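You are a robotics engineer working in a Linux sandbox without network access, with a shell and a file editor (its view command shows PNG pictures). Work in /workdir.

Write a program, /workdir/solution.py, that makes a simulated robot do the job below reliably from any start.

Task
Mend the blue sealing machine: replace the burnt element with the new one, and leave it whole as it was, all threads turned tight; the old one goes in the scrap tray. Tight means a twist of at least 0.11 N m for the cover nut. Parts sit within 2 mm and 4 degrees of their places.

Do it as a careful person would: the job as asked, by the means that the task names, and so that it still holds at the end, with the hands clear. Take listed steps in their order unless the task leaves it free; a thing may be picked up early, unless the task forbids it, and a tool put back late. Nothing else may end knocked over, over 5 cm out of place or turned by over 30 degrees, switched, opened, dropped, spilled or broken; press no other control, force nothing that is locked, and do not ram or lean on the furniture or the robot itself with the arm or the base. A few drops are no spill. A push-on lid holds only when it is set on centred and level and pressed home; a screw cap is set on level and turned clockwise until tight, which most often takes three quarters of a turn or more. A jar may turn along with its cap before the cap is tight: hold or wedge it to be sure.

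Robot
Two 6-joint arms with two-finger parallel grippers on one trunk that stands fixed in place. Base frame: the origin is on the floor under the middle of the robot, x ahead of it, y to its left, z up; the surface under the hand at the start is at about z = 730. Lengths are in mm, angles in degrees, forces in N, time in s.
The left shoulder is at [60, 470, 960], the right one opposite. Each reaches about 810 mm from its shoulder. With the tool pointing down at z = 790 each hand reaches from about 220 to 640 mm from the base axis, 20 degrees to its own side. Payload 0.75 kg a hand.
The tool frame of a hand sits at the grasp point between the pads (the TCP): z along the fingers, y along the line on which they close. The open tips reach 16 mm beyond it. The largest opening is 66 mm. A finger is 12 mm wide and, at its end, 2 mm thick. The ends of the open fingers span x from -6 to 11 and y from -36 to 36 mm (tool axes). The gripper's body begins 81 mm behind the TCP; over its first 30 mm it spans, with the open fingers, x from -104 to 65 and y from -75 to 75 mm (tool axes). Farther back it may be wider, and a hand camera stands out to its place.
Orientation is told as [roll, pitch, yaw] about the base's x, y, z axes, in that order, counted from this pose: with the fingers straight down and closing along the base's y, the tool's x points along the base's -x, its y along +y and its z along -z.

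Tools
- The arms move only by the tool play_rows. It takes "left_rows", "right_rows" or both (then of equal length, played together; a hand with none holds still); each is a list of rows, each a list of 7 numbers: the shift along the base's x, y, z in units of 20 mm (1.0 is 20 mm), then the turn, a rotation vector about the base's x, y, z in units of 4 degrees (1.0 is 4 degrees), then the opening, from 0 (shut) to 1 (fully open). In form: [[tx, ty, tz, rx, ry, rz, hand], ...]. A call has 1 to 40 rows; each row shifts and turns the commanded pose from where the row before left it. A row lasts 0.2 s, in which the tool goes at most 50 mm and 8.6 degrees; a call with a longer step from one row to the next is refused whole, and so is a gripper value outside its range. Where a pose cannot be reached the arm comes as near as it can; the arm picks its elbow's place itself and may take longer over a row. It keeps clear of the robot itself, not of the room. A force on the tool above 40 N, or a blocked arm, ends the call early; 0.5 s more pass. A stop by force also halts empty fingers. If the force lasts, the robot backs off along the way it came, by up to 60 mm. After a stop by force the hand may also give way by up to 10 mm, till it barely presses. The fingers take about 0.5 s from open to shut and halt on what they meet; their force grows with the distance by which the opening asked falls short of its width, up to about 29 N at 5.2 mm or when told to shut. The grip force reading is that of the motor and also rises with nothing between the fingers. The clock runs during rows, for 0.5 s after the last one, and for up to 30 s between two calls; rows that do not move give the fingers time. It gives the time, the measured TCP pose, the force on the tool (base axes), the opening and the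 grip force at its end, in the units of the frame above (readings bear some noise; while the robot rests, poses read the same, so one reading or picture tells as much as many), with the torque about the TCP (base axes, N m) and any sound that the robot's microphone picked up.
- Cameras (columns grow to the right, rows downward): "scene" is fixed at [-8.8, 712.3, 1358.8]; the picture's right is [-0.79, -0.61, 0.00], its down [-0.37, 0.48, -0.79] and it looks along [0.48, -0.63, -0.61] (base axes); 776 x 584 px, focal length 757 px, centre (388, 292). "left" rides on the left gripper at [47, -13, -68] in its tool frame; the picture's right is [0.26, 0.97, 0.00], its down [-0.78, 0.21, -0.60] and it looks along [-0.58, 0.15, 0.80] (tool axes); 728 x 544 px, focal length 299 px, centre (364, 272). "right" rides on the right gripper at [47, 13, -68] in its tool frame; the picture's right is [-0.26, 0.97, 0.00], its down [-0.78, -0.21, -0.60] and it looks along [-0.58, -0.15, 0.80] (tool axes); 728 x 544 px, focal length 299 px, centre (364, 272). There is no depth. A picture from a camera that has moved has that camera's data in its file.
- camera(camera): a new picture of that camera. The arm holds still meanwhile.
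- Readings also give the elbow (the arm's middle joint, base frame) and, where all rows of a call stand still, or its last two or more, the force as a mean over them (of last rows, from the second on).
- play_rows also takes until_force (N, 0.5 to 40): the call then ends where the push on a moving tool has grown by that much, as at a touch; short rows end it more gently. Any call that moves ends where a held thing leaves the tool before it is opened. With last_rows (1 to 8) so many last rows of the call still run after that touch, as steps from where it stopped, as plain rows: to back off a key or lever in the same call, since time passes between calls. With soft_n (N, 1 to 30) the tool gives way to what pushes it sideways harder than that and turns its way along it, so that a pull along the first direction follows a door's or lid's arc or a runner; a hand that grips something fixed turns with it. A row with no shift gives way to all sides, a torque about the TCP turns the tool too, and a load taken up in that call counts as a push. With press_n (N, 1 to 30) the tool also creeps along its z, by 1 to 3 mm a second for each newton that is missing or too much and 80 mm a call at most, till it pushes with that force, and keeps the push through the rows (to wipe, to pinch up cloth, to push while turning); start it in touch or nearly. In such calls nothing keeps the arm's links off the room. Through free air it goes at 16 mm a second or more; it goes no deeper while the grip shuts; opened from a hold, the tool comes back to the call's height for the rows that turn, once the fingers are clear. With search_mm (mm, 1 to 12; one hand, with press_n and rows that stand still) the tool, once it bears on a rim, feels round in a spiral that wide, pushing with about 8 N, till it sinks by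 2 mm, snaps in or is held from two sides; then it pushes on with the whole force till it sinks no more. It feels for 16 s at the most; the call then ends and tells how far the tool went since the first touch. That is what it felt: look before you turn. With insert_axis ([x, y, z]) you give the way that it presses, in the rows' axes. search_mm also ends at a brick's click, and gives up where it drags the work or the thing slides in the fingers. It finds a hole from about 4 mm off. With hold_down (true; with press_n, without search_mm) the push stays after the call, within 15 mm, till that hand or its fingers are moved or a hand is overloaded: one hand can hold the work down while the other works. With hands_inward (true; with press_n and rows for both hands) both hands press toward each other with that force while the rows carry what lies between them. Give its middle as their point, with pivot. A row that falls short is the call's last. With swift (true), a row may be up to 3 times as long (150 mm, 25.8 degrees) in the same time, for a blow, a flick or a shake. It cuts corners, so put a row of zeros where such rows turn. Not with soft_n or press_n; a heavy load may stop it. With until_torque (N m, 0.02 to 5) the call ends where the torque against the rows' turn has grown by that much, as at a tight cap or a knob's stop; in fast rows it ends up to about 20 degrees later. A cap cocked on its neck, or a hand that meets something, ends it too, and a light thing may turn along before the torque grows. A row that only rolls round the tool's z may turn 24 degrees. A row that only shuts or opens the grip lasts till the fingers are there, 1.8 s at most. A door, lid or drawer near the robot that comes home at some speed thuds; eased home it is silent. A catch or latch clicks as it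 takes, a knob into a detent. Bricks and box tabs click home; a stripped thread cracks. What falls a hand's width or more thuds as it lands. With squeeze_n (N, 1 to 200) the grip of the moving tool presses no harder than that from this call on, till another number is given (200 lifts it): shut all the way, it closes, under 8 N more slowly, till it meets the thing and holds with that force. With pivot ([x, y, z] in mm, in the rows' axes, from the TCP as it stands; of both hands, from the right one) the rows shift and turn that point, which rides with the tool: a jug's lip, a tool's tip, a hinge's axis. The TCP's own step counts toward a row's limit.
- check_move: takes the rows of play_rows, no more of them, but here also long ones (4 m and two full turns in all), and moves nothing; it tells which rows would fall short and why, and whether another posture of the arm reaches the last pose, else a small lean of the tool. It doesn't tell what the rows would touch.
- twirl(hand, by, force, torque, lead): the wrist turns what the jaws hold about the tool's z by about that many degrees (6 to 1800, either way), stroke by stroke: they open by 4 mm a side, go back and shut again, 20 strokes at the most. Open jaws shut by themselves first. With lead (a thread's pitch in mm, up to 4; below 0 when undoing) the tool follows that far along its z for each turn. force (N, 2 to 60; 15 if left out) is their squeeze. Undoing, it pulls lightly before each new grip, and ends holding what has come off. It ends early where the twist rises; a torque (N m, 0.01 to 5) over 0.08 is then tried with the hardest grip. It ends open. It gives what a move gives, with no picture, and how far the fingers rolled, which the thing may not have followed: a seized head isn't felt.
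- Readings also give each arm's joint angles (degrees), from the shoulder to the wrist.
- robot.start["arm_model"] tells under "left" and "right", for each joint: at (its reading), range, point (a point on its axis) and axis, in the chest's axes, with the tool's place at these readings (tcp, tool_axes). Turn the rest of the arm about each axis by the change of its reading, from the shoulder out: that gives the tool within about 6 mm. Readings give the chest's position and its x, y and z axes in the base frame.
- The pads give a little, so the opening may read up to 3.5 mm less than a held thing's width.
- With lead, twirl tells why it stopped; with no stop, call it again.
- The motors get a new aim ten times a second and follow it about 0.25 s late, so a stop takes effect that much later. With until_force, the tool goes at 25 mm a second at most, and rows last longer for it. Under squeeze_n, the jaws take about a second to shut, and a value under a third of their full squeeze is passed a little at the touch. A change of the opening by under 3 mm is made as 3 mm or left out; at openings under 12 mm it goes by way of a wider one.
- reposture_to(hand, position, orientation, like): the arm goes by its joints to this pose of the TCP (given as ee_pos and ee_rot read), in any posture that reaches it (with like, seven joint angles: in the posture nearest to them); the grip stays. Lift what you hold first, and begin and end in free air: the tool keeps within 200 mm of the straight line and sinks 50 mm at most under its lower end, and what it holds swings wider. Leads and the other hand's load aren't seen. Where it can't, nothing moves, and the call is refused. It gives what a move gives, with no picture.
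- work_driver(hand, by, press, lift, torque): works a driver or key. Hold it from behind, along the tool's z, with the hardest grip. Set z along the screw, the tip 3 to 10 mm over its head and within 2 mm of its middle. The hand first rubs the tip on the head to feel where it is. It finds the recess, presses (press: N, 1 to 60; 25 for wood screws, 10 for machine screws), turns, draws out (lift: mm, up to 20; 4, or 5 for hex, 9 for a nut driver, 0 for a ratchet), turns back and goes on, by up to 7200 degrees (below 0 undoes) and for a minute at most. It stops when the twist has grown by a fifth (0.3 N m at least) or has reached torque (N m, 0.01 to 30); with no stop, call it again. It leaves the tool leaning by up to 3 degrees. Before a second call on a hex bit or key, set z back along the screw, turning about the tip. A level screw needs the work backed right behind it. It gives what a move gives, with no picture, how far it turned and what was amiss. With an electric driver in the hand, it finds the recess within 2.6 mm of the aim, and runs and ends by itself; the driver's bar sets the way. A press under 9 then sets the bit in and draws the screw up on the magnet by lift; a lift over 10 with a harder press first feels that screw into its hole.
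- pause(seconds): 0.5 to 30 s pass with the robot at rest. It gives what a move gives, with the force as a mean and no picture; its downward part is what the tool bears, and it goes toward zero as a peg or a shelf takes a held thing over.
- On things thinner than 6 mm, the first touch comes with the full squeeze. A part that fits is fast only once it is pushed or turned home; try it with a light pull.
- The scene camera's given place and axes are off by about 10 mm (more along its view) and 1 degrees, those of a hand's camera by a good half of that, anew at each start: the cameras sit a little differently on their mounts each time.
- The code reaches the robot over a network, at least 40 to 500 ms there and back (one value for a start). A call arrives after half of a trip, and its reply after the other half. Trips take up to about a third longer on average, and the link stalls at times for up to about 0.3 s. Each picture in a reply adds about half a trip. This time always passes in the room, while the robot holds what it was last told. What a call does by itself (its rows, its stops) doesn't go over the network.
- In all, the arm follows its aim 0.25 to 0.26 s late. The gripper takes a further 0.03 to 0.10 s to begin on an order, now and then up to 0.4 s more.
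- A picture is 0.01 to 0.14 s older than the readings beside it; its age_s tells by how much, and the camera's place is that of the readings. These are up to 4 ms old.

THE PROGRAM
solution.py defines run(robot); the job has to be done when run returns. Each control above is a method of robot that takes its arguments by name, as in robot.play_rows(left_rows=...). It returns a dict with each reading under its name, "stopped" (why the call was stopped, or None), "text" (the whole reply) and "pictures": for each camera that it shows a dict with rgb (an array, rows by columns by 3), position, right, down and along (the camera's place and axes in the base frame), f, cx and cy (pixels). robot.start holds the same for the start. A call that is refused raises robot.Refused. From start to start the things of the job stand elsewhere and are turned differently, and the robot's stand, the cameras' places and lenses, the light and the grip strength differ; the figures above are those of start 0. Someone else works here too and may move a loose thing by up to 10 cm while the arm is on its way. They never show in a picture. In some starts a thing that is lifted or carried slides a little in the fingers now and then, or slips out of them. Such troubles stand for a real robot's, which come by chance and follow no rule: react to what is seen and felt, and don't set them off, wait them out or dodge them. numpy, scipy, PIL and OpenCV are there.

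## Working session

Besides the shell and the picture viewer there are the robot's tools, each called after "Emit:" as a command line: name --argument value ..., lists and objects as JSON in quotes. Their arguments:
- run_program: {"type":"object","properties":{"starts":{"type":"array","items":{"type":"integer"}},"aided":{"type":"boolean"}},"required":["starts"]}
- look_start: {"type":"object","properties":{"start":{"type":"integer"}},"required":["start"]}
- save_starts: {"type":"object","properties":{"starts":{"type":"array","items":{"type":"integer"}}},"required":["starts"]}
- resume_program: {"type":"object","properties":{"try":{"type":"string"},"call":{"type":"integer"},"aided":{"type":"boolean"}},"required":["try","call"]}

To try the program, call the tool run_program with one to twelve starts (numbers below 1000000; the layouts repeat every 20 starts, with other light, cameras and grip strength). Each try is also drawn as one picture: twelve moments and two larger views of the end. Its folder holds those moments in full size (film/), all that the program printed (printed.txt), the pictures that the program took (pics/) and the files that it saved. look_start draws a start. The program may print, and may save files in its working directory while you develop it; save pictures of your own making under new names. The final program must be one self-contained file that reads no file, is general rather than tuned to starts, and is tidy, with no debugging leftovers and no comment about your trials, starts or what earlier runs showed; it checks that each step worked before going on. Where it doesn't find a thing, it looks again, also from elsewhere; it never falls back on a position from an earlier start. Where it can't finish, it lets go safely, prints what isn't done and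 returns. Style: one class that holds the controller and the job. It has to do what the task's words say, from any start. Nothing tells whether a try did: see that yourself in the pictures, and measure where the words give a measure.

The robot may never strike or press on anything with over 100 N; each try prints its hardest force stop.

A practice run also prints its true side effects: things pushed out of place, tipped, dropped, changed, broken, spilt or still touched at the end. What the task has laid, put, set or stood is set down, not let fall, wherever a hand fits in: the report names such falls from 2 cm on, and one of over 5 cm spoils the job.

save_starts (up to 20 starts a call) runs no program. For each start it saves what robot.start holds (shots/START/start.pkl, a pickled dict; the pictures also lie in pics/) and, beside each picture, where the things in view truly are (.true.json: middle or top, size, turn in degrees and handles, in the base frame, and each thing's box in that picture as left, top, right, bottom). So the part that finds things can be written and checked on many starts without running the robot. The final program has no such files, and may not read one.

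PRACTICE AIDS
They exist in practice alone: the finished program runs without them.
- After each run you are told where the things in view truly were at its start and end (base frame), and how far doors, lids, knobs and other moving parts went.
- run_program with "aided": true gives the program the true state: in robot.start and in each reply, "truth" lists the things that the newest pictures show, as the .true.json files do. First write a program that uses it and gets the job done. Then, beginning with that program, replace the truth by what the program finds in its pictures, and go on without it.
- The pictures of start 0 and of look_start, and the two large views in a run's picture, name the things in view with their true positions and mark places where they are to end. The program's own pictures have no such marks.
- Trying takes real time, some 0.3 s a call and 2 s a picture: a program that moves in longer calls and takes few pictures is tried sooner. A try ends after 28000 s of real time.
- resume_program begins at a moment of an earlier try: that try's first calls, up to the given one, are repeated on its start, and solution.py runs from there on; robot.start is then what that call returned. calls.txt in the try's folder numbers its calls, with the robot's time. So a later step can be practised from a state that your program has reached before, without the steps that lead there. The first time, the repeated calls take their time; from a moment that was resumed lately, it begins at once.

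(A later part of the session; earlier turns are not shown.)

View /workdir/runs/080_start724/film.png

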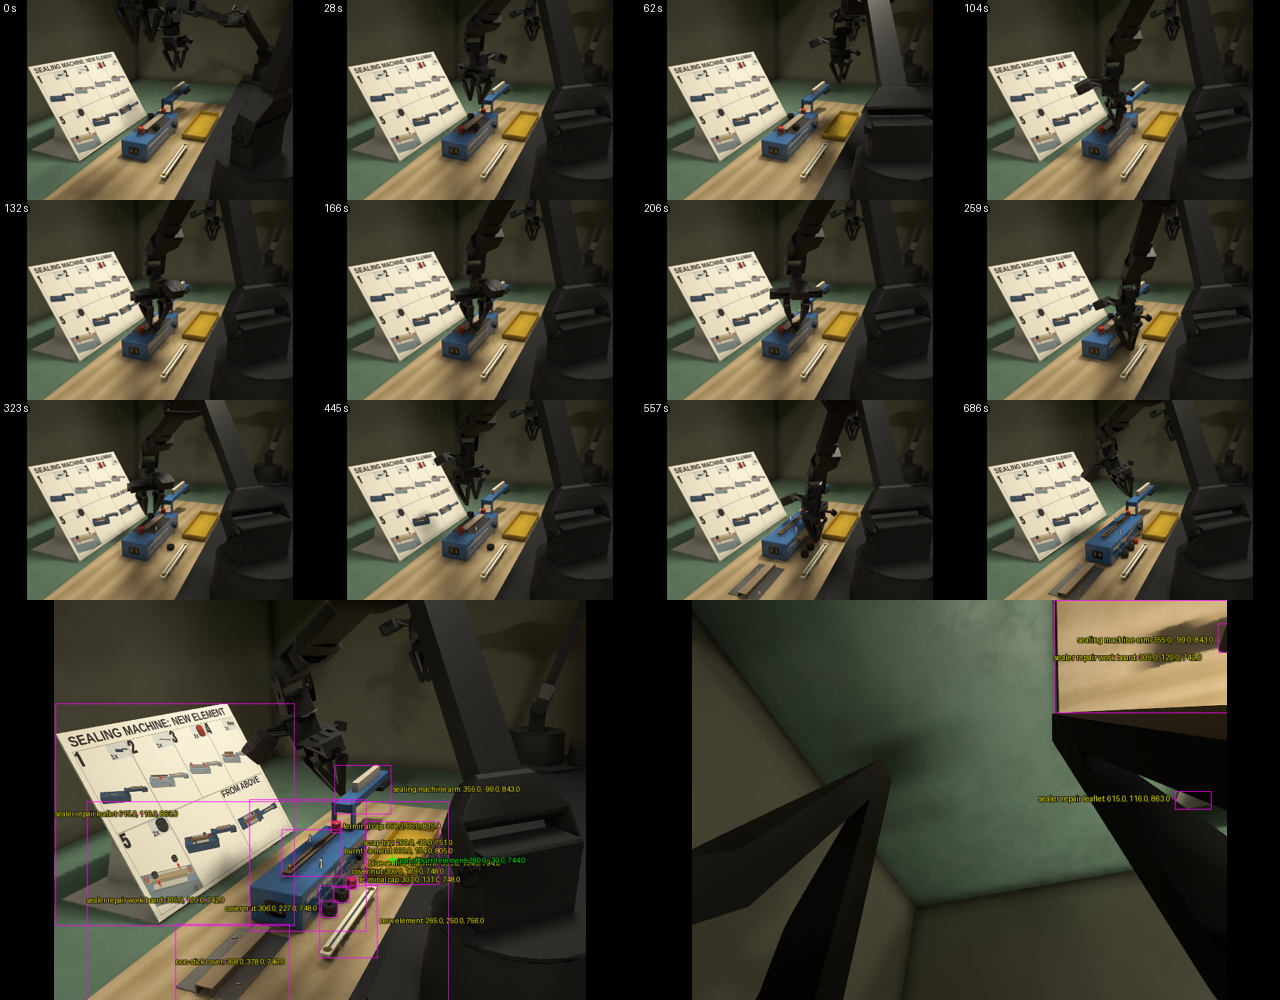

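```bash
cd /workdir; sed -n 1,330p dev/job.py
```

```text
class Mender:
    """Replaces the sealer's element with one arm, guided by that arm's hand camera.

    Poses form a tree: each body has a pose in its carrier, which is the board, the sealer or the tool.
    A lost part has no carrier; its pose tells where on the board it was last.
    """

    def __init__(self, robot):
        self.robot = robot
        self.now = dict(robot.start)
        self.hand = None
        self.opening = 66.0
        self.replies = ""
        self.todo = list(STEPS)
        self.rooms = {}
        self.source = None
        self.absent = set()
        self.tried = []
        self.offsets = np.zeros(6)
        self.gains = np.ones(3, np.float32)
        self.level = np.eye(4)
        self.poses = {"board": np.eye(4), "sealer": np.eye(4)}
        self.carriers = {"sealer": "board", "camera": "tool", **dict.fromkeys(FINGERS, "tool")}
        for name in (*NUTS, *CAPS, "cover", OLD):
            self.poses[name], self.carriers[name] = HOMES[name], "sealer"

    # ---- where things are ----

    def layout(self, steps=None):
        """The poses of the tool and of all bodies in the board's frame, each after its trial step."""
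        steps = steps or {}
        local = {name: pose @ nudge(steps[name]) if name in steps else pose for name, pose in self.poses.items()}
        tool = self.forward(self.angles + self.offsets + steps.get("joints", 0))[0]
        placed = {"board": np.eye(4), "tool": inverse(local["board"]) @ tool}
        for name, carrier in self.carriers.items():
            placed[name] = placed[carrier] @ local[name]
        return placed

    def where(self, name):
        return self.layout()[name]

    def attach(self, name, carrier, pose=None):
        pose = self.where(name) if pose is None else pose
        self.poses[name], self.carriers[name] = inverse(self.where(carrier)) @ pose, carrier

    def lose(self, name):
        self.poses[name] = self.where(name)
        del self.carriers[name]

    def bodies(self):
        return [name for name in self.carriers if name != "camera"]

    def holding(self):
        return next((name for name in HOMES if self.carriers.get(name) == "tool"), None)

    def over(self, point, yaw=0.0):
        """The tool pointing down at a point of the sealer's frame."""
        return self.where("sealer") @ upright(point, yaw)

    def off_home(self, name):
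        """How far a part is from its place on the sealer."""
        return (inverse(self.where("sealer")) @ self.where(name))[:3, 3] - HOMES[name][:3, 3]

    def lies(self, name):
        """Whether a part lies flat on the bare board."""
        return abs(self.where(name)[2, 3]) < 3 and tilt_of(self.where(name)) < 3

    def standing(self, but):
        """The solid shapes on the board with their poses, but for those of one body."""
        layout = self.layout()
        return [(shape, layout[name]) for name in self.bodies() if name != but and self.carriers[name] != "tool"
                for shape in SHAPES[kind(name)] if shape["hides"]]

    def ground(self, places, but=None, margin=0.0):
        """The height of what stands on the board at places, or within a margin of them."""
        heights = np.zeros(places.shape[:-1])
        for shape, pose in self.standing(but):
            axes = turn((0, 0, yaw_of(pose)))
            corners, turned = apply(pose, shape["corners"]) @ axes, places[..., :2] @ axes[:2, :2]
            within = (turned > corners.min(0)[:2] - margin) & (turned < corners.max(0)[:2] + margin)
            heights = np.maximum(heights, within.all(-1) * corners[:, 2].max())
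        return heights

    def clearance(self, pose, name):
        """The least distance between other things and the hand when it comes to a pose to grip a part."""
        points = apply(pose, hand_points(GRIPS[kind(name)][2]))
        return min((apply(inverse(place), points) @ shape["planes"][:, :3].T + shape["planes"][:, 3]).max(1).min()
                   for shape, place in self.standing(name))

    def safe_height(self, route):
        """The least height of the tool at which the hand and its load pass over everything along a route."""
        held = self.holding()
        points = np.vstack([hand_points(66)[::3], hand_points(20)[::3]])
        if held:
            points = np.vstack([points, apply(self.poses[held], rim(*half_size(held), 0))])
        poses = [between(a, b, share) for a, b in zip(route, route[1:]) for share in np.linspace(0, 1, 25)]
        places = np.array([apply(raised(pose, -pose[2, 3]), points) for pose in poses])
        return max((self.ground(places, margin=15) - places[..., 2]).max() + 15, TRAVEL_Z)

    # ---- the arm ----

    def stand_aside(self, hand):
        """Takes an arm out of the way to its own side, by its joints, since it may start stretched."""
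        position = [330, 470 if hand == "left" else -470, 1040]
        self.now.update(self.robot.reposture_to(hand=hand, position=position, orientation=[0, 0, 0], like=FOLDED))

    def use_hand(self, hand):
        """Makes this the working arm, with its own model and camera."""
        self.hand, self.spin = hand, 1 if hand == "left" else -1
        model = self.robot.start["arm_model"][hand]
        chest = np.array(self.robot.start["chest position"])
        self.rest = np.array(model["at"])[JOINTS]
        self.ranges = np.array(model["range"])[JOINTS]
        self.pivots = np.array(model["point"])[JOINTS] + chest
        self.axes = unit(np.array(model["axis"])[JOINTS])
        self.home = frame(model["tcp"] + chest, Rotation.from_matrix(np.array(model["tool_axes"]).T).as_matrix())
        mount = Rotation.from_euler("ZYX", (90 - 14.85 * self.spin, 0, -36.62), degrees=True)
        self.poses["camera"] = frame((47.5, -12.5 * self.spin, -68), mount.as_matrix())
        self.read()
        self.renew_aim()

    def renew_aim(self):
        """Commands the pose that the arm is in; after a stop that is known only roughly, and rolls would wobble."""
        aim = self.angles + SAG
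        pose = self.forward(aim)[0]
        orientation = Rotation.from_matrix(pose[:3, :3] @ DOWN).as_euler("xyz", degrees=True)
        self.now.update(self.robot.reposture_to(hand=self.hand, position=pose[:3, 3].tolist(),
                                                orientation=orientation.tolist(), like=self.sense("joint angles")))
        self.read()
        self.aim, self.sag, self.adrift = aim, SAG, False
        self.lag = np.clip(aim - self.angles - SAG, -FRICTION, FRICTION)

    def forward(self, angles):
        """The tool's pose in the base frame at these joint angles, and the joints' axes and pivots."""
        pose, axes, pivots = np.eye(4), [], []
        for axis, pivot, rotation in zip(self.axes, self.pivots, turn(self.axes * (angles - self.rest)[:, None])):
            axes.append(pose[:3, :3] @ axis)
            pivots.append(apply(pose, pivot))
            pose = pose @ frame(pivot - rotation @ pivot, rotation)
        return pose @ self.home, np.array(axes), np.array(pivots)

    def jacobian(self, angles):
        pose, axes, pivots = self.forward(angles)
        return np.vstack([np.radians(np.cross(axes, pose[:3, 3] - pivots).T), axes.T])

    def solve(self, pose, angles):
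        for _ in range(60):
            change = np.linalg.solve(self.jacobian(angles), gap(self.forward(angles)[0], pose))
            angles = angles + change * min(1, 15 / max(np.abs(change).max(), 1e-9))
            if np.abs(change).max() < 1e-4:
                return angles
        raise RuntimeError("a pose is out of reach")

    def angles_for(self, pose, near):
        """The joint readings at which the tool truly has this pose on the board."""
        angles = self.solve(self.poses["board"] @ pose, near + self.offsets) - self.offsets
        return angles - WRIST * 360 * np.round(angles[5] / 360)

    def reachable(self, pose):
        """Whether the arm can take a pose with its joints off their stops."""
        try:
            angles = self.angles_for(pose, self.angles * (1 - WRIST))
        except RuntimeError:
            return False
        return bool((abs(angles - self.ranges.mean(1)) < np.ptp(self.ranges, axis=1) / 2 - SPARE).all())

    def radius(self, places):
        """Level distance of places on the board from the shoulder."""
        return np.linalg.norm(places[..., :2] - apply(inverse(self.poses["board"]), self.pivots[0])[:2], axis=-1)

    def within_reach(self, pose):
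        shoulder = apply(inverse(self.poses["board"]), self.pivots[0])
        radius = self.radius(pose[:3, 3])
        return frame((pose[:3, 3] - shoulder) * (1, 1, 0) * (np.clip(radius, *REACH) / radius - 1)) @ pose

    def lifted(self, pose, height):
        """A pose at a height at least, and nearer the shoulder if it is out of reach there."""
        pose = raised(pose, max(height - pose[2, 3], 0))
        return pose if self.reachable(pose) else self.within_reach(pose)

    def sense(self, reading):
        return self.now[f"{self.hand}_{reading}"]

    def read(self):
        axes = Rotation.from_euler("xyz", self.sense("ee_rot"), degrees=True).as_matrix() @ DOWN
        self.angles = self.solve(frame(self.sense("ee_pos"), axes), np.array(self.sense("joint angles"))[JOINTS])
        for finger, side in FINGERS.items():
            self.poses[finger] = frame((0, side * self.sense("width") / 2, 0))

    def steer(self, aims, rest=2, **options):
        """Commands these joint angles, a row each; tells why the robot stopped, if it did."""
        steps = []
        for last, aim in zip([self.aim, *aims], aims):
            step = gap(self.forward(last)[0], self.forward(aim)[0])
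            widest = 23 if np.array_equal(last[:5], aim[:5]) else 8.2
            count = int(max(np.linalg.norm(step[:3]) / 48, np.linalg.norm(step[3:]) / widest)) + 1
            steps += [step / count] * count
        rows = [[*(step / (20, 20, 20, 4, 4, 4)).tolist(), self.opening / 66] for step in steps + [STILL] * rest]
        bias, self.aim = self.aim - self.angles - self.lag, [self.aim, *aims][-1]
        for first in range(0, len(rows), 40):
            self.now.update(self.robot.play_rows(**{self.hand + "_rows": rows[first:first + 40]}, **options))
            self.replies += self.now["text"]
            self.read()
            if self.now["stopped"]:
                self.aim, bias, self.adrift = self.angles + self.sag, self.sag, True
                break
        self.lag = np.clip(self.aim - self.angles - bias, -FRICTION, FRICTION)
        return self.now["stopped"]

    def follow(self, path, **options):
        """Drives the joints along a path, leading each one by its dead band."""
        bias, lag, aims = self.aim - self.angles - self.lag, self.lag, []
        for last, angles in zip([self.angles, *path], path):
            change = angles - last
            lag = lag + (np.sign(change) * FRICTION - lag) * np.minimum(np.abs(change) / 0.06, 1)
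            aims.append(angles + bias + lag)
        stopped = self.steer(aims, **options)
        if not stopped:
            self.lag = np.clip(lag + path[-1] - self.angles, -FRICTION, FRICTION)
        return stopped

    def path_through(self, poses, pace):
        """Joint angles for straight moves of the tool through poses, at most about pace mm a row."""
        path, start = [self.angles], self.where("tool")
        for pose in poses:
            first = end = path[-1]
            for share in (0.25, 0.5, 0.75, 1.0):
                end = self.angles_for(between(start, pose, share), end)
            if abs(end[5]) > 172:
                end[5] = np.sign(end[5]) * 172
            step = gap(start, pose)
            swing = abs(end[0] - first[0]) + abs(end[5] - first[5]) + np.linalg.norm(step[3:5])
            count = int(np.ceil(1.4 * max(np.linalg.norm(step[:3]) / pace, swing / 6.5, 0.1)))
            for t in np.arange(1, count + 1) / count:
                share = t - np.sin(2 * np.pi * t) / (4 * np.pi)
                angles = self.angles_for(between(start, pose, share), path[-1])
                path.append(np.r_[angles[:5], first[5] + share * (end[5] - first[5])])
            start = pose
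        return path[1:]

    def move(self, *poses, pace=25.0):
        """A move through free air; where it ends tells how the joints sag in that posture."""
        stopped = self.follow(self.path_through(poses, pace))
        if stopped:
            raise RuntimeError(f"a move was {stopped}")
        force = self.sense("contact_force")
        if force[2] > 12 or np.linalg.norm(force) > 26 or np.linalg.norm(self.sense("moment")) > 0.9:
            raise RuntimeError("something is in the way")
        if np.linalg.norm(gap(self.where("tool"), poses[-1])[:3]) > 30:
            self.aim, self.lag, self.adrift = self.angles + self.sag, STILL, True
            raise RuntimeError("a move fell short")
        lead = self.aim - self.angles
        self.sag = np.clip(self.sag, lead - FRICTION - 0.2, lead + FRICTION + 0.2)

    def reach(self, pose, pace=3.0, **options):
        """A move that may meet something: the soft joints then press by what is left of the way."""
        return self.follow(self.path_through([pose], pace), **options)

    def press(self, force, aside=(0, 0)):
        """Leads the joints so that the tool pushes down, and aside, with about these forces; 0 lets it rest."""
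        push = self.poses["board"][:3, :3] @ (*aside, -force)
        lead = push @ self.jacobian(self.angles)[:3] * np.degrees(1) ** 2 / 1000 / STIFFNESS
        self.steer([self.angles + self.sag + lead])
        self.lag = np.clip(self.aim - self.angles - self.sag, -FRICTION, FRICTION)

    def roll(self, by, pace=22.0, **options):
        """Turns the wrist alone; above 0 is anticlockwise from above."""
        count = int(np.ceil(abs(by) / pace))
        return self.steer([self.aim + WRIST * self.spin * by * (k + 1) / count for k in range(count)], **options)

    def settle(self, pose, within=(1, 1, 1), tries=4):
        """Moves again and again until the tool is at a pose, to within so many mm along its own axes."""
        for _ in range(tries):
            miss = gap(np.eye(4), inverse(pose) @ self.where("tool"))
            if (np.abs(miss) < (*within, 0.8, 0.8, 0.8)).all():
                return
            self.move(pose)

    def travel(self, pose, opening=None):
        """Goes up, across by the lowest clear route, and down to a pose."""
        start = self.where("tool")
        if np.linalg.norm(gap(start, pose) * (1, 1, 0, 1, 1, 1)) < 12 and opening is None:
            return self.move(pose)
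        corners = [self.within_reach(frame((a[0, 3], b[1, 3], 0), between(start, pose, 0.5)[:3, :3]))
                   for a, b in ((start, pose), (pose, start))]
        route = min([[start, pose], *([start, corner, pose] for corner in corners)], key=self.safe_height)
        height = self.safe_height(route)
        route = [self.lifted(stop, height) for stop in route]
        if opening is not None and opening != self.opening:
            if start[2, 3] < height - 15:
                self.move(route[0])
            self.opening = opening
        self.move(*route, pose)

    def grip(self, opening, squeeze=None):
        self.opening = opening
        self.steer([], rest=3, **({"squeeze_n": squeeze} if squeeze else {}))

    # ---- seeing ----

    def picture(self, camera=None):
        camera = camera or self.hand
        picture = self.robot.camera(camera=camera)["pictures"][camera]
        axes = Rotation.from_matrix(np.array([picture[key] for key in ("right", "down", "along")]).T).as_matrix()
        rgb = picture["rgb"].astype(np.float32) * self.gains
        return {"rgb": rgb, "soft": cv2.GaussianBlur(rgb, (0, 0), 1.2), "pose": frame(picture["position"], axes),
                "f": picture["f"], "centre": np.array([picture["cx"], picture["cy"]]) - 0.5,
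                "size": np.array(rgb.shape[1::-1])}

    def owner(self, name, doubts):
        """The doubted pose that a body's outline tells about, if any."""
        if name in doubts:
            return name
        if name in FINGERS:
            return "camera" if "camera" in doubts else None
        return "sealer" if self.carriers[name] == "sealer" and "sealer" in doubts else None

    def shapes(self, name, wanted):
        """A body's shapes; those whose outlines are not wanted, or are covered, only hide others."""
        mounted = {part for part, carrier in self.carriers.items() if carrier == "sealer"}
        if name != "sealer" and name not in mounted:
            mounted = set()
        return [shape if wanted and not mounted.intersection(shape["under"]) else {**shape, "colour": None}
                for shape in SHAPES[kind(name)]]

    def fit_view(self, view, doubts, covariance=None, reaches=(6, 4, 3)):
        """Steps for the doubted poses that fit a hand picture, their covariance, and outlines expected and found."""
        names = self.bodies()
```

```bash
cd /workdir; sed -n 330,720p dev/job.py
```

```text
        names = self.bodies()
        owners = [self.owner(name, doubts) for name in names]
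        bodies = [self.shapes(name, owner) for name, owner in zip(names, owners)]

        def poses(x, which=names):
            layout = self.layout(dict(zip(doubts, x.reshape(-1, 6))))
            back = inverse(layout["camera"])
            return [back @ layout[name] for name in which]

        start = np.zeros((len(doubts), 6))
        for index, name in enumerate(doubts):
            if name in names:
                placed = poses(start)
                scene = [(shape, pose) for body, pose in zip(bodies, placed) for shape in body]
                own = [(shape, pose) for body, pose, owner in zip(bodies, placed, owners) if owner == name
                       for shape in body if shape["colour"]]
                start[index] = best_step(view, own, scene, placed[names.index(name)], doubts[name])
        if covariance is None:
            covariance = np.diag(np.maximum(np.ravel(list(doubts.values())), 1e-3) ** 2)
        x, covariance, expected, found = fit(view, bodies, poses, start.ravel(), covariance, reaches)
        return dict(zip(doubts, x.reshape(-1, 6))), covariance, dict(zip(doubts, zip(expected, found)))

    def look(self, name="sealer", doubt=None, view=None, least=0.45):
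        """Corrects the pose of a body from a hand picture, and tells whether so much of its outline shows.

        The sealer's pose is corrected with it, unless the body lies apart on the board.
        Bodies that should show and do not are noted as absent.
        """
        usual = HELD if self.carriers[name] == "tool" else ASKEW if tilt_of(self.poses[name]) > 2 else LOOSE
        loose = {"cover": PLAY} if self.carriers.get("cover") == "sealer" and name != "cover" else {}
        doubts = {"board": LEVEL, "sealer": SLID, **loose, name: doubt or usual.get(kind(name), LOOSE[kind(name)])}
        self.poses["board"] = self.level
        steps, _, outlines = self.fit_view(view or self.picture(), doubts)
        bodies = {name} if self.carriers[name] == "board" else {name, "sealer"}
        shown = {body for body in bodies if share_found(*outlines[body]) > (least if body == name else 0.45)}
        self.absent = {body for body in bodies - shown if outlines[body][0].sum() > 12}
        if outlines["sealer"][1].sum() < 50:
            shown.discard("sealer")
        for body in shown.union(["board"] if shown else [], loose if "sealer" in shown else []):
            self.poses[body] = self.poses[body] @ nudge(steps[body])
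        return name in shown

    def free_of_twin(self, name, places):
        """Whether a part could be at these places without being where its like is known to be."""
        if TWINS.get(name) not in self.carriers:
            return True
        return np.linalg.norm(places - self.where(TWINS[name])[:3, 3], axis=-1) > 1.7 * half_size(name)[0]

    def rests(self, name):
        """Whether a loose part is borne by what stands under it, neither sunk into that nor in the air."""
        points = apply(self.where(name), dots((0,), np.linspace(-1, 1, 9) * half_size(name)[1], 0))
        return abs((points[:, 2] - self.ground(points, name)).min()) < 18

    def best_fit(self, name, carrier, poses, doubt, view):
        """Fits a body to a picture from each of some poses; gives the best share of outline and that pose."""
        kept, results = (dict(self.poses), dict(self.carriers)), [(0.0, None)]
        for pose in poses:
            self.poses[name], self.carriers[name] = pose, carrier
            for scale, reaches in ((1, (14, 10, 6, 4)), (0.5, (6, 4, 3))):
                steps, _, outlines = self.fit_view(view, {name: np.array(doubt) * scale}, reaches=reaches)
                self.poses[name] = self.poses[name] @ nudge(steps[name])
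            if carrier == "tool" or name not in HOMES or (self.rests(name) and
                                                          self.free_of_twin(name, self.where(name)[:3, 3])):
                results.append((share_found(*outlines[name], max(half_size(name)[1], 12)), self.poses[name]))
        self.poses, self.carriers = kept
        return max(results, key=lambda result: result[0])

    def scorer(self, view, marks):
        layout = self.layout()
        screens = [(shape, inverse(layout["camera"]) @ layout[name]) for name in self.bodies()
                   if self.carriers[name] == "tool" for shape in SHAPES[kind(name)] if shape["hides"]]
        return mark_scorer(view, layout["camera"], marks, screens)

    def spot(self, name, view, centre, radius):
        """Seeks a loose thing round a place, by its colours and then its outline; gives that share and its pose."""
        colours = self.scorer(view, MARKS[kind(name)])

        def score(guesses):
            allowed = (self.radius(guesses) < REACH[1] + 60) & (guesses[:, 2] > -3)
            return colours(guesses) * allowed * self.free_of_twin(name, guesses[:, :3])

        yaw, swing = (yaw_of(self.where(name)), 45) if name == "sealer" else (0, 0 if kind(name) in ROUND else 90)
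        guesses = scatter((*centre[:2], 0, 0, 0, yaw), (radius, radius, 0, 0, 0, swing), int(radius * 400))
        if name in HOMES:
            guesses[:, 2] = self.ground(guesses, name)
        share, pose = 0.0, None
        for rise, doubt in LYING[kind(name)]:
            strides = np.multiply(doubt, (1, 1, doubt[3] > 0, 1, 1, 1))
            best = climb(score, guesses + (0, 0, rise, 0, 0, 0), strides, 4 if doubt[3] else 2)
            found = self.best_fit(name, "board", [guessed(g) for g, merit in zip(*best) if merit > 0.55], doubt, view)
            if found[0] > share + 0.03:
                share, pose = found
        if share and tilt_of(pose) < 3:
            pose, floor = flat(pose[:3, 3], yaw_of(pose)), self.ground(pose[:3, 3], name) if name in HOMES else 0
            if pose[2, 3] < floor + 5 and floor < 10:
                pose[2, 3] = floor
        return share, pose

    def view_from(self, place, height, yaw=0.0):
        """A picture from above a place on the board; empty fingers are opened for it."""
        pose = self.within_reach(flat((*place[:2], 0), yaw_of(self.where("sealer")) + yaw) @ upright((10, 0, 0)))
        self.travel(raised(pose, max(height, self.safe_height([pose, pose]))), None if self.holding() else 66.0)
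        if self.adrift:
            self.renew_aim()
        return self.picture()

    def lookouts(self):
        return apply(self.where("sealer"), [(x, y, 0) for x, y in LOOKOUTS])

    def confirm(self, name, pose):
        """Looks closely at where a loose thing should be, and takes its pose if it is there or near."""
        height = 190 if name == "tray" else max(TRAVEL_Z, pose[2, 3] + 120)
        view = self.view_from(pose[:3, 3], height, 0 if self.radius(pose[:3, 3]) > REACH[0] - 30 else 90 * self.spin)
        if name in self.carriers and self.look(name, view=view):
            return True
        share, pose = self.spot(name, view, pose[:3, 3], 60)
        if share < 0.66:
            return False
        self.attach(name, "board", pose)
        return self.look(name, view=view)

    def locate(self, name):
        """Finds a loose thing: where it was, else round there, else anywhere on the board."""
        stands = [(place, 0) for place in self.lookouts()]
        if name in self.poses:
            last = self.where(name) if name in self.carriers else self.poses[name]
            if self.confirm(name, last):
                return
            stands[:0] = [(last[:3, 3], yaw) for yaw in (0, 110, -110)]
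        for place, yaw in stands:
            view = self.view_from(place, 220, yaw)
            share, pose = self.spot(name, view, self.where("tool")[:3, 3], 260)
            if share > 0.4 and self.confirm(name, pose):
                return
        raise RuntimeError(f"the {name} was not found")

    def find_room(self, name):
        """A bare place on the board where a part can be set down and taken up again."""
        half, held = half_size(name), self.holding() == name
        yaw = yaw_of(self.where(name if held and kind(name) in ROUND else "sealer"))
        marks = [("wood", patch(*np.maximum(half + 10, (22, 26))))]

        def leeway(room):
            tools = [self.grasps(name, room)[0], *([self.carrying(name, room)] if held else [])]
            if held and not self.reachable(raised(tools[-1], TRAVEL_Z)):
                return 0
            return min(13, *(self.clearance(tool, name) for tool in tools))

        lookouts = np.roll(self.lookouts(), 0 if kind(name) in ROUND else -1, axis=0)
        lookouts = lookouts[self.radius(lookouts) < REACH[1]]
        for (margin, spread), lookout in itertools.product(((22, 170), (9, 270)), lookouts):
            view = self.view_from(lookout, 220)
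            self.look(view=view)
            rooms = scatter((*lookout, 0, 0, yaw), (spread, spread, 0, 0, 0, 0), 70 * spread)
            rooms = rooms[(self.radius(rooms) > REACH[0]) & (self.radius(rooms) < REACH[1])]
            rooms = rooms[self.scorer(view, marks)(rooms) > 0.93]
            covered = rooms[:, None, :3] + apply(flat((0, 0, 0), yaw), patch(*half))
            rooms = rooms[self.ground(covered, name, margin).max(1) == 0]
            rooms = rooms[np.argsort(np.linalg.norm(rooms[:, :3] - lookout, axis=1))][:600]
            leeways = [leeway(guessed(room)) for room in rooms]
            if max(leeways, default=0) > margin / 3:
                return guessed(rooms[np.argmax(leeways)])
        raise RuntimeError(f"there is no room for the {name}")

    def room_for(self, name):
        """The room that a part has been given, while nothing else has got there; or else a new one."""
        room = self.rooms.get(name)
        if room is None or self.ground(apply(room, patch(*half_size(name))), name, 5).max() > room[2, 3] + 2:
            self.rooms[name] = self.find_room(name)
        return self.rooms[name]

    def sight_sealer(self, view, centre, radius):
        """How well the whole sealer shows in a picture, and its rough pose in the base frame."""
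        guesses = scatter((*centre[:2], BOARD_Z, 0, 0, 0), (radius, radius, 0, 0, 0, 180), 150000)
        score = mark_scorer(view, view["pose"], MARKS["whole sealer"])
        (guess,), (merit,) = climb(score, guesses, (12, 12, 0, 0, 0, 6), 1)
        return merit, guessed(guess)

    def balance(self, view):
        """Takes the colour cast out of later pictures, going by the board's wood."""
        pixels = project(view, apply(inverse(self.where("camera")), dots(range(-100, 100, 5), range(-300, 300, 5), 0)))
        rgb = pixels_at(view["soft"], pixels[((pixels > 0) & (pixels < view["size"])).all(1)][None])[0]
        red, _, blue = rgb.T
        wood = rgb[(red > 50) & (red < 250) & (red > 1.15 * blue) & (red < 2.5 * blue)]
        if len(wood) > 50:
            self.gains = self.gains * (unit(WOOD) / np.median(unit(wood), axis=0)).astype(np.float32)

    def calibrate(self, _):
        """Finds the sealer, and learns the joints' offsets and the camera's mount from several looks at it."""
        self.offsets, self.poses["cover"] = np.zeros(6), HOMES["cover"]
        for camera in ("scene", "left", "right"):
            merit, self.poses["board"] = self.sight_sealer(self.picture(camera), (400, 0), 400)
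            if merit > 0.7:
                break
        else:
            raise RuntimeError("the sealer was not found")
        hand, idle = ("left", "right") if self.poses["board"][1, 3] > 0 else ("right", "left")
        self.stand_aside(idle)
        self.use_hand(hand)
        self.move(upright((0, 0, 210), 0 if abs(yaw_of(self.poses["board"])) < 90 else 180))
        view = self.picture()
        self.poses["board"] = self.sight_sealer(view, self.poses["board"][:3, 3], 150)[1]
        tool = inverse(self.poses["camera"])
        fingers = [(SHAPES[finger][0], tool @ self.poses[finger]) for finger in FINGERS]
        step = best_step(view, fingers, [], tool, (4, 4, 8, 0, 0, 0))
        self.poses["camera"] = nudge(-step) @ self.poses["camera"]
        doubts = {"joints": (1.5, 1.5, 1.5, 3, 3, 3), "camera": (4, 4, 6, 0.4, 0.4, 0.4),
                  "board": (25, 25, 5, 0.3, 0.3, 5), "cover": (0.7, 0.7, 0, 0, 0, 0.4), "sealer": STILL}
        covariance = np.diag(np.maximum(np.ravel(list(doubts.values())), 1e-3) ** 2)
        reaches = (30, 24, 16, 10, 6, 4, 3)
        for stand in (None, (0, 0, 150, 0, 66), (0, -20, 150, 80, 30), (-10, 0, 150, 170, 50), (0, 40, 140, -90, 20),
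                      (-50, 110, 160, -40, 66), (-50, -90, 160, 20, 40), (0, 0, 130, 0, 66)):
            if stand:
                before, self.opening = self.angles, stand[4]
                self.move(upright(stand[:3], stand[3]))
                covariance[:6, :6] += np.eye(6) * (0.02 + 0.006 * np.abs(self.angles - before)[:5].max()) ** 2
                view, reaches = self.picture(), (16, 10, 6, 4, 3, 3)
            steps, covariance, outlines = self.fit_view(view, doubts, covariance, reaches)
            if share_found(*outlines["sealer"]) < 0.3:
                raise RuntimeError("the sealer is not where it was seen")
            self.offsets = self.offsets + steps.pop("joints")
            for name, step in steps.items():
                self.poses[name] = self.poses[name] @ nudge(step)
            if not stand:
                self.balance(view)
        self.attach("trunk", "board", inverse(self.poses["board"]))
        self.level = self.poses["board"]

    # ---- handling parts ----

    def grasps(self, name, pose):
        """The tool poses that grip a part lying at this pose, the handiest first; the later ones lean."""
        point = GRIPS[kind(name)][0]
        if kind(name) in ROUND:
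            yaw = yaw_of(self.where("sealer"))
            square = [upright(apply(pose, point), yaw + extra) for extra in (0, -90, 90, -45, 45, 180)]
        else:
            first = 0 if abs(yaw_of(inverse(self.where("sealer")) @ pose)) < 90 else 180
            square = [pose @ flat((0, 0, 0), first + extra) @ upright(point, -90) for extra in (0, 180)]
        leans = [swung((0, 0, TIP), (lean, 0, 0)) for lean in ACROSS if name == "cover"]
        leans += [swung((2, 0, 10), (0, lean, 0)) for lean in (LEAN, -LEAN)]
        return square + [grasp @ lean for grasp in square for lean in leans if self.carriers[name] != "sealer"]

    def best_grasp(self, name, pose):
        """Which grasp to use: the first that is in reach and has room; round parts get another after a miss."""
        def merit(which, grasp):
            demerits = self.tried.count((name, which)) * self.lies(name) if kind(name) in ROUND else which > 0
            reached = self.reachable(grasp) + self.reachable(raised(grasp, max(TRAVEL_Z - grasp[2, 3], 25)))
            return min(self.clearance(grasp, name), 2.5) - 3 * demerits + 100 * reached
        return int(np.argmax([merit(*option) for option in enumerate(self.grasps(name, pose))]))

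    def approach(self, name):
        """Brings the open fingers round a part, looking again and again on the way."""
        guide = "sealer" if self.carriers[name] == "sealer" else name
        self.locate(guide)
        which = self.best_grasp(name, self.where(name))
        self.tried.append((name, which))
        if self.clearance(self.grasps(name, self.where(name))[which], name) < -8:
            raise RuntimeError(f"the hand has no room at the {name}")
        self.travel(backed(self.grasps(name, self.where(name))[which], 25), GRIPS[kind(name)][2])
        for height in (14, 0, None):
            self.look(guide)
            if guide in self.absent:
                raise RuntimeError(f"the {guide} is not where it was")
            grasp = self.grasps(name, self.where(name))[which]
            askew = abs(grasp[:3, 1] @ self.where(name)[:3, 2]) > 0.1 and name == "cover"
            if height == 0 and (askew or kind(name) in STRIPS and grasp[2, 3] < TIP + 5):
                self.reach(grasp)
                self.press(4)
            elif height is not None:
                self.settle(backed(grasp, height), (1, 1, 1.5 if height else 1), tries=3)

    def pick(self, name):
        """Grips a part and lifts it free; a cap is pulled off its post."""
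        self.approach(name)
        pose, width = self.where(name), GRIPS[kind(name)][1]
        self.grip(0, 200)
        if not width - 3.5 < self.sense("width") < width + 1.5:
            self.lose(name)
            raise RuntimeError(f"the fingers missed the {name}")
        tool, carrier, self.source = self.where("tool"), self.carriers[name], pose
        self.attach(name, "tool", pose @ flat((0, 0, 0), yaw_of(inverse(pose) @ tool) + 90 * (kind(name) not in ROUND)))
        self.poses[name] = swung((0, 0, TIP), (-np.degrees(self.poses[name][1, 2]), 0, 0)) @ self.poses[name]
        self.poses[name][1, 3] = 0
        for force in (13, 17, 21, 25) if name in CAPS and carrier == "sealer" else ():
            if gap(tool, self.where("tool"))[2] < 3:
                self.press(-force)
        risen = gap(tool, self.where("tool"))[2]
        self.follow(self.path_through([raised(tool, risen + height) for height in (4, 9, 16)], 3))
        self.check_hold()
        if name in NUTS and carrier == "sealer":
            self.look()
        if "sealer" in self.absent or gap(tool, self.where("tool"))[2] < 4:
            self.reach(tool)
            self.release(name, carrier, pose)
            raise RuntimeError(f"the {name} does not come free")
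        self.tried = []
        if self.leans_in_hand(name):
            self.rooms.pop(name, None)

    def leans_in_hand(self, name):
        return tilt_of(self.poses[name]) > LEAN / 2

    def fetch(self, name):
        """Takes up a part that is to be fitted; if the hand has to lean for it, it is first moved into the open."""
        self.pick(name)
        if self.leans_in_hand(name):
            self.put(name)
            self.pick(name)

    def dropped(self):
        """Tells whether the held part has left the fingers; it is then lost."""
        name = self.holding()
        if name and self.sense("width") < GRIPS[kind(name)][1] - 4:
            self.lose(name)
            self.poses[name][2, 3] = self.ground(self.poses[name][:3, 3])
            return True
        return False

    def check_hold(self):
        if self.dropped():
            raise RuntimeError("a part slipped out of the fingers")

    def look_in_hand(self, name):
        """Sees how the held part sits in the fingers, also if it has slid or swung."""
        self.check_hold()
        view = self.picture()
        if not self.look(name, view=view):
            ways = (0,) if kind(name) in ROUND else (0, -12, 12, -24, 24)
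            poses = [frame((slide, 0, 0)) @ swung((0, 0, TIP), (0, swing, 0)) @ self.poses[name]
                     for slide in ways for swing in ways]
            share, pose = self.best_fit(name, "tool", poses, SLIPPED[kind(name)], view)
            if share > 0.55:
                self.poses[name] = pose
                self.look(name, view=view)

    def carrying(self, name, pose):
        """The tool pose that brings the held part to a pose."""
        return pose @ inverse(self.poses[name])

    def put(self, name, room=None):
        """Sets the held part down, in its own room unless told another."""
        room = self.room_for(name) if room is None else room
        self.travel(raised(self.carrying(name, room), 18))
        self.look_in_hand(name)
        tool = self.carrying(name, room)
        tool = raised(tool, max(room[2, 3] + TIP - tool[2, 3], 0))
        self.settle(raised(tool, 6), (2, 2, 1.5), tries=2)
        self.check_hold()
        self.reach(raised(tool, -2))
        if gap(tool, self.where("tool"))[2] > 8:
            raise RuntimeError(f"the {name} does not come down")
        self.release(name, "board", room)

    def release(self, name, carrier, pose):
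        self.press(0)
        self.grip(GRIPS[kind(name)][2])
        self.attach(name, carrier, pose)
        self.move(raised(self.where("tool"), 22), pace=8)

    def seat_pose(self, name, height, shift=(0, 0)):
        """The tool pose that holds a part over its place on the sealer, its underside at a height."""
        yaw = -90 if name == CAPS[1] else 0
        return self.carrying(name, self.where("sealer") @ flat((*(HOMES[name][:2, 3] + shift), height), yaw))

    def height(self, name):
        return self.off_home(name)[2] + HOMES[name][2, 3]

    def lower(self, name, shift):
        """A light touch on the pins, then nudges; tells whether they slipped into the held part's holes."""
        entry, seat = SEATS[kind(name)]
        self.settle(self.seat_pose(name, entry + 3, shift), (1.3, 1.3, 2.5), tries=3)
        self.reach(self.seat_pose(name, entry - 4, shift), pace=2)
        for _ in range(6):
            self.check_hold()
            entered = self.height(name) < entry - 3.2
            self.reach(self.seat_pose(name, seat - 1.5, self.off_home(name)[:2]) if entered else
                       self.seat_pose(name, self.height(name) - 1.2, shift), pace=2)
            push = self.sense("contact_force")[2]
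            if entered and self.height(name) < seat + (4 if push > 13 else 2):
                return True
            if push > 17:
                break
        return False

    def insert(self, name):
        """Sets the held part on its pins, trying further and further round them."""
        entry = SEATS[kind(name)][0]
        self.travel(self.seat_pose(name, entry + 12))
        for attempt in range(10):
            self.look_in_hand(name)
```

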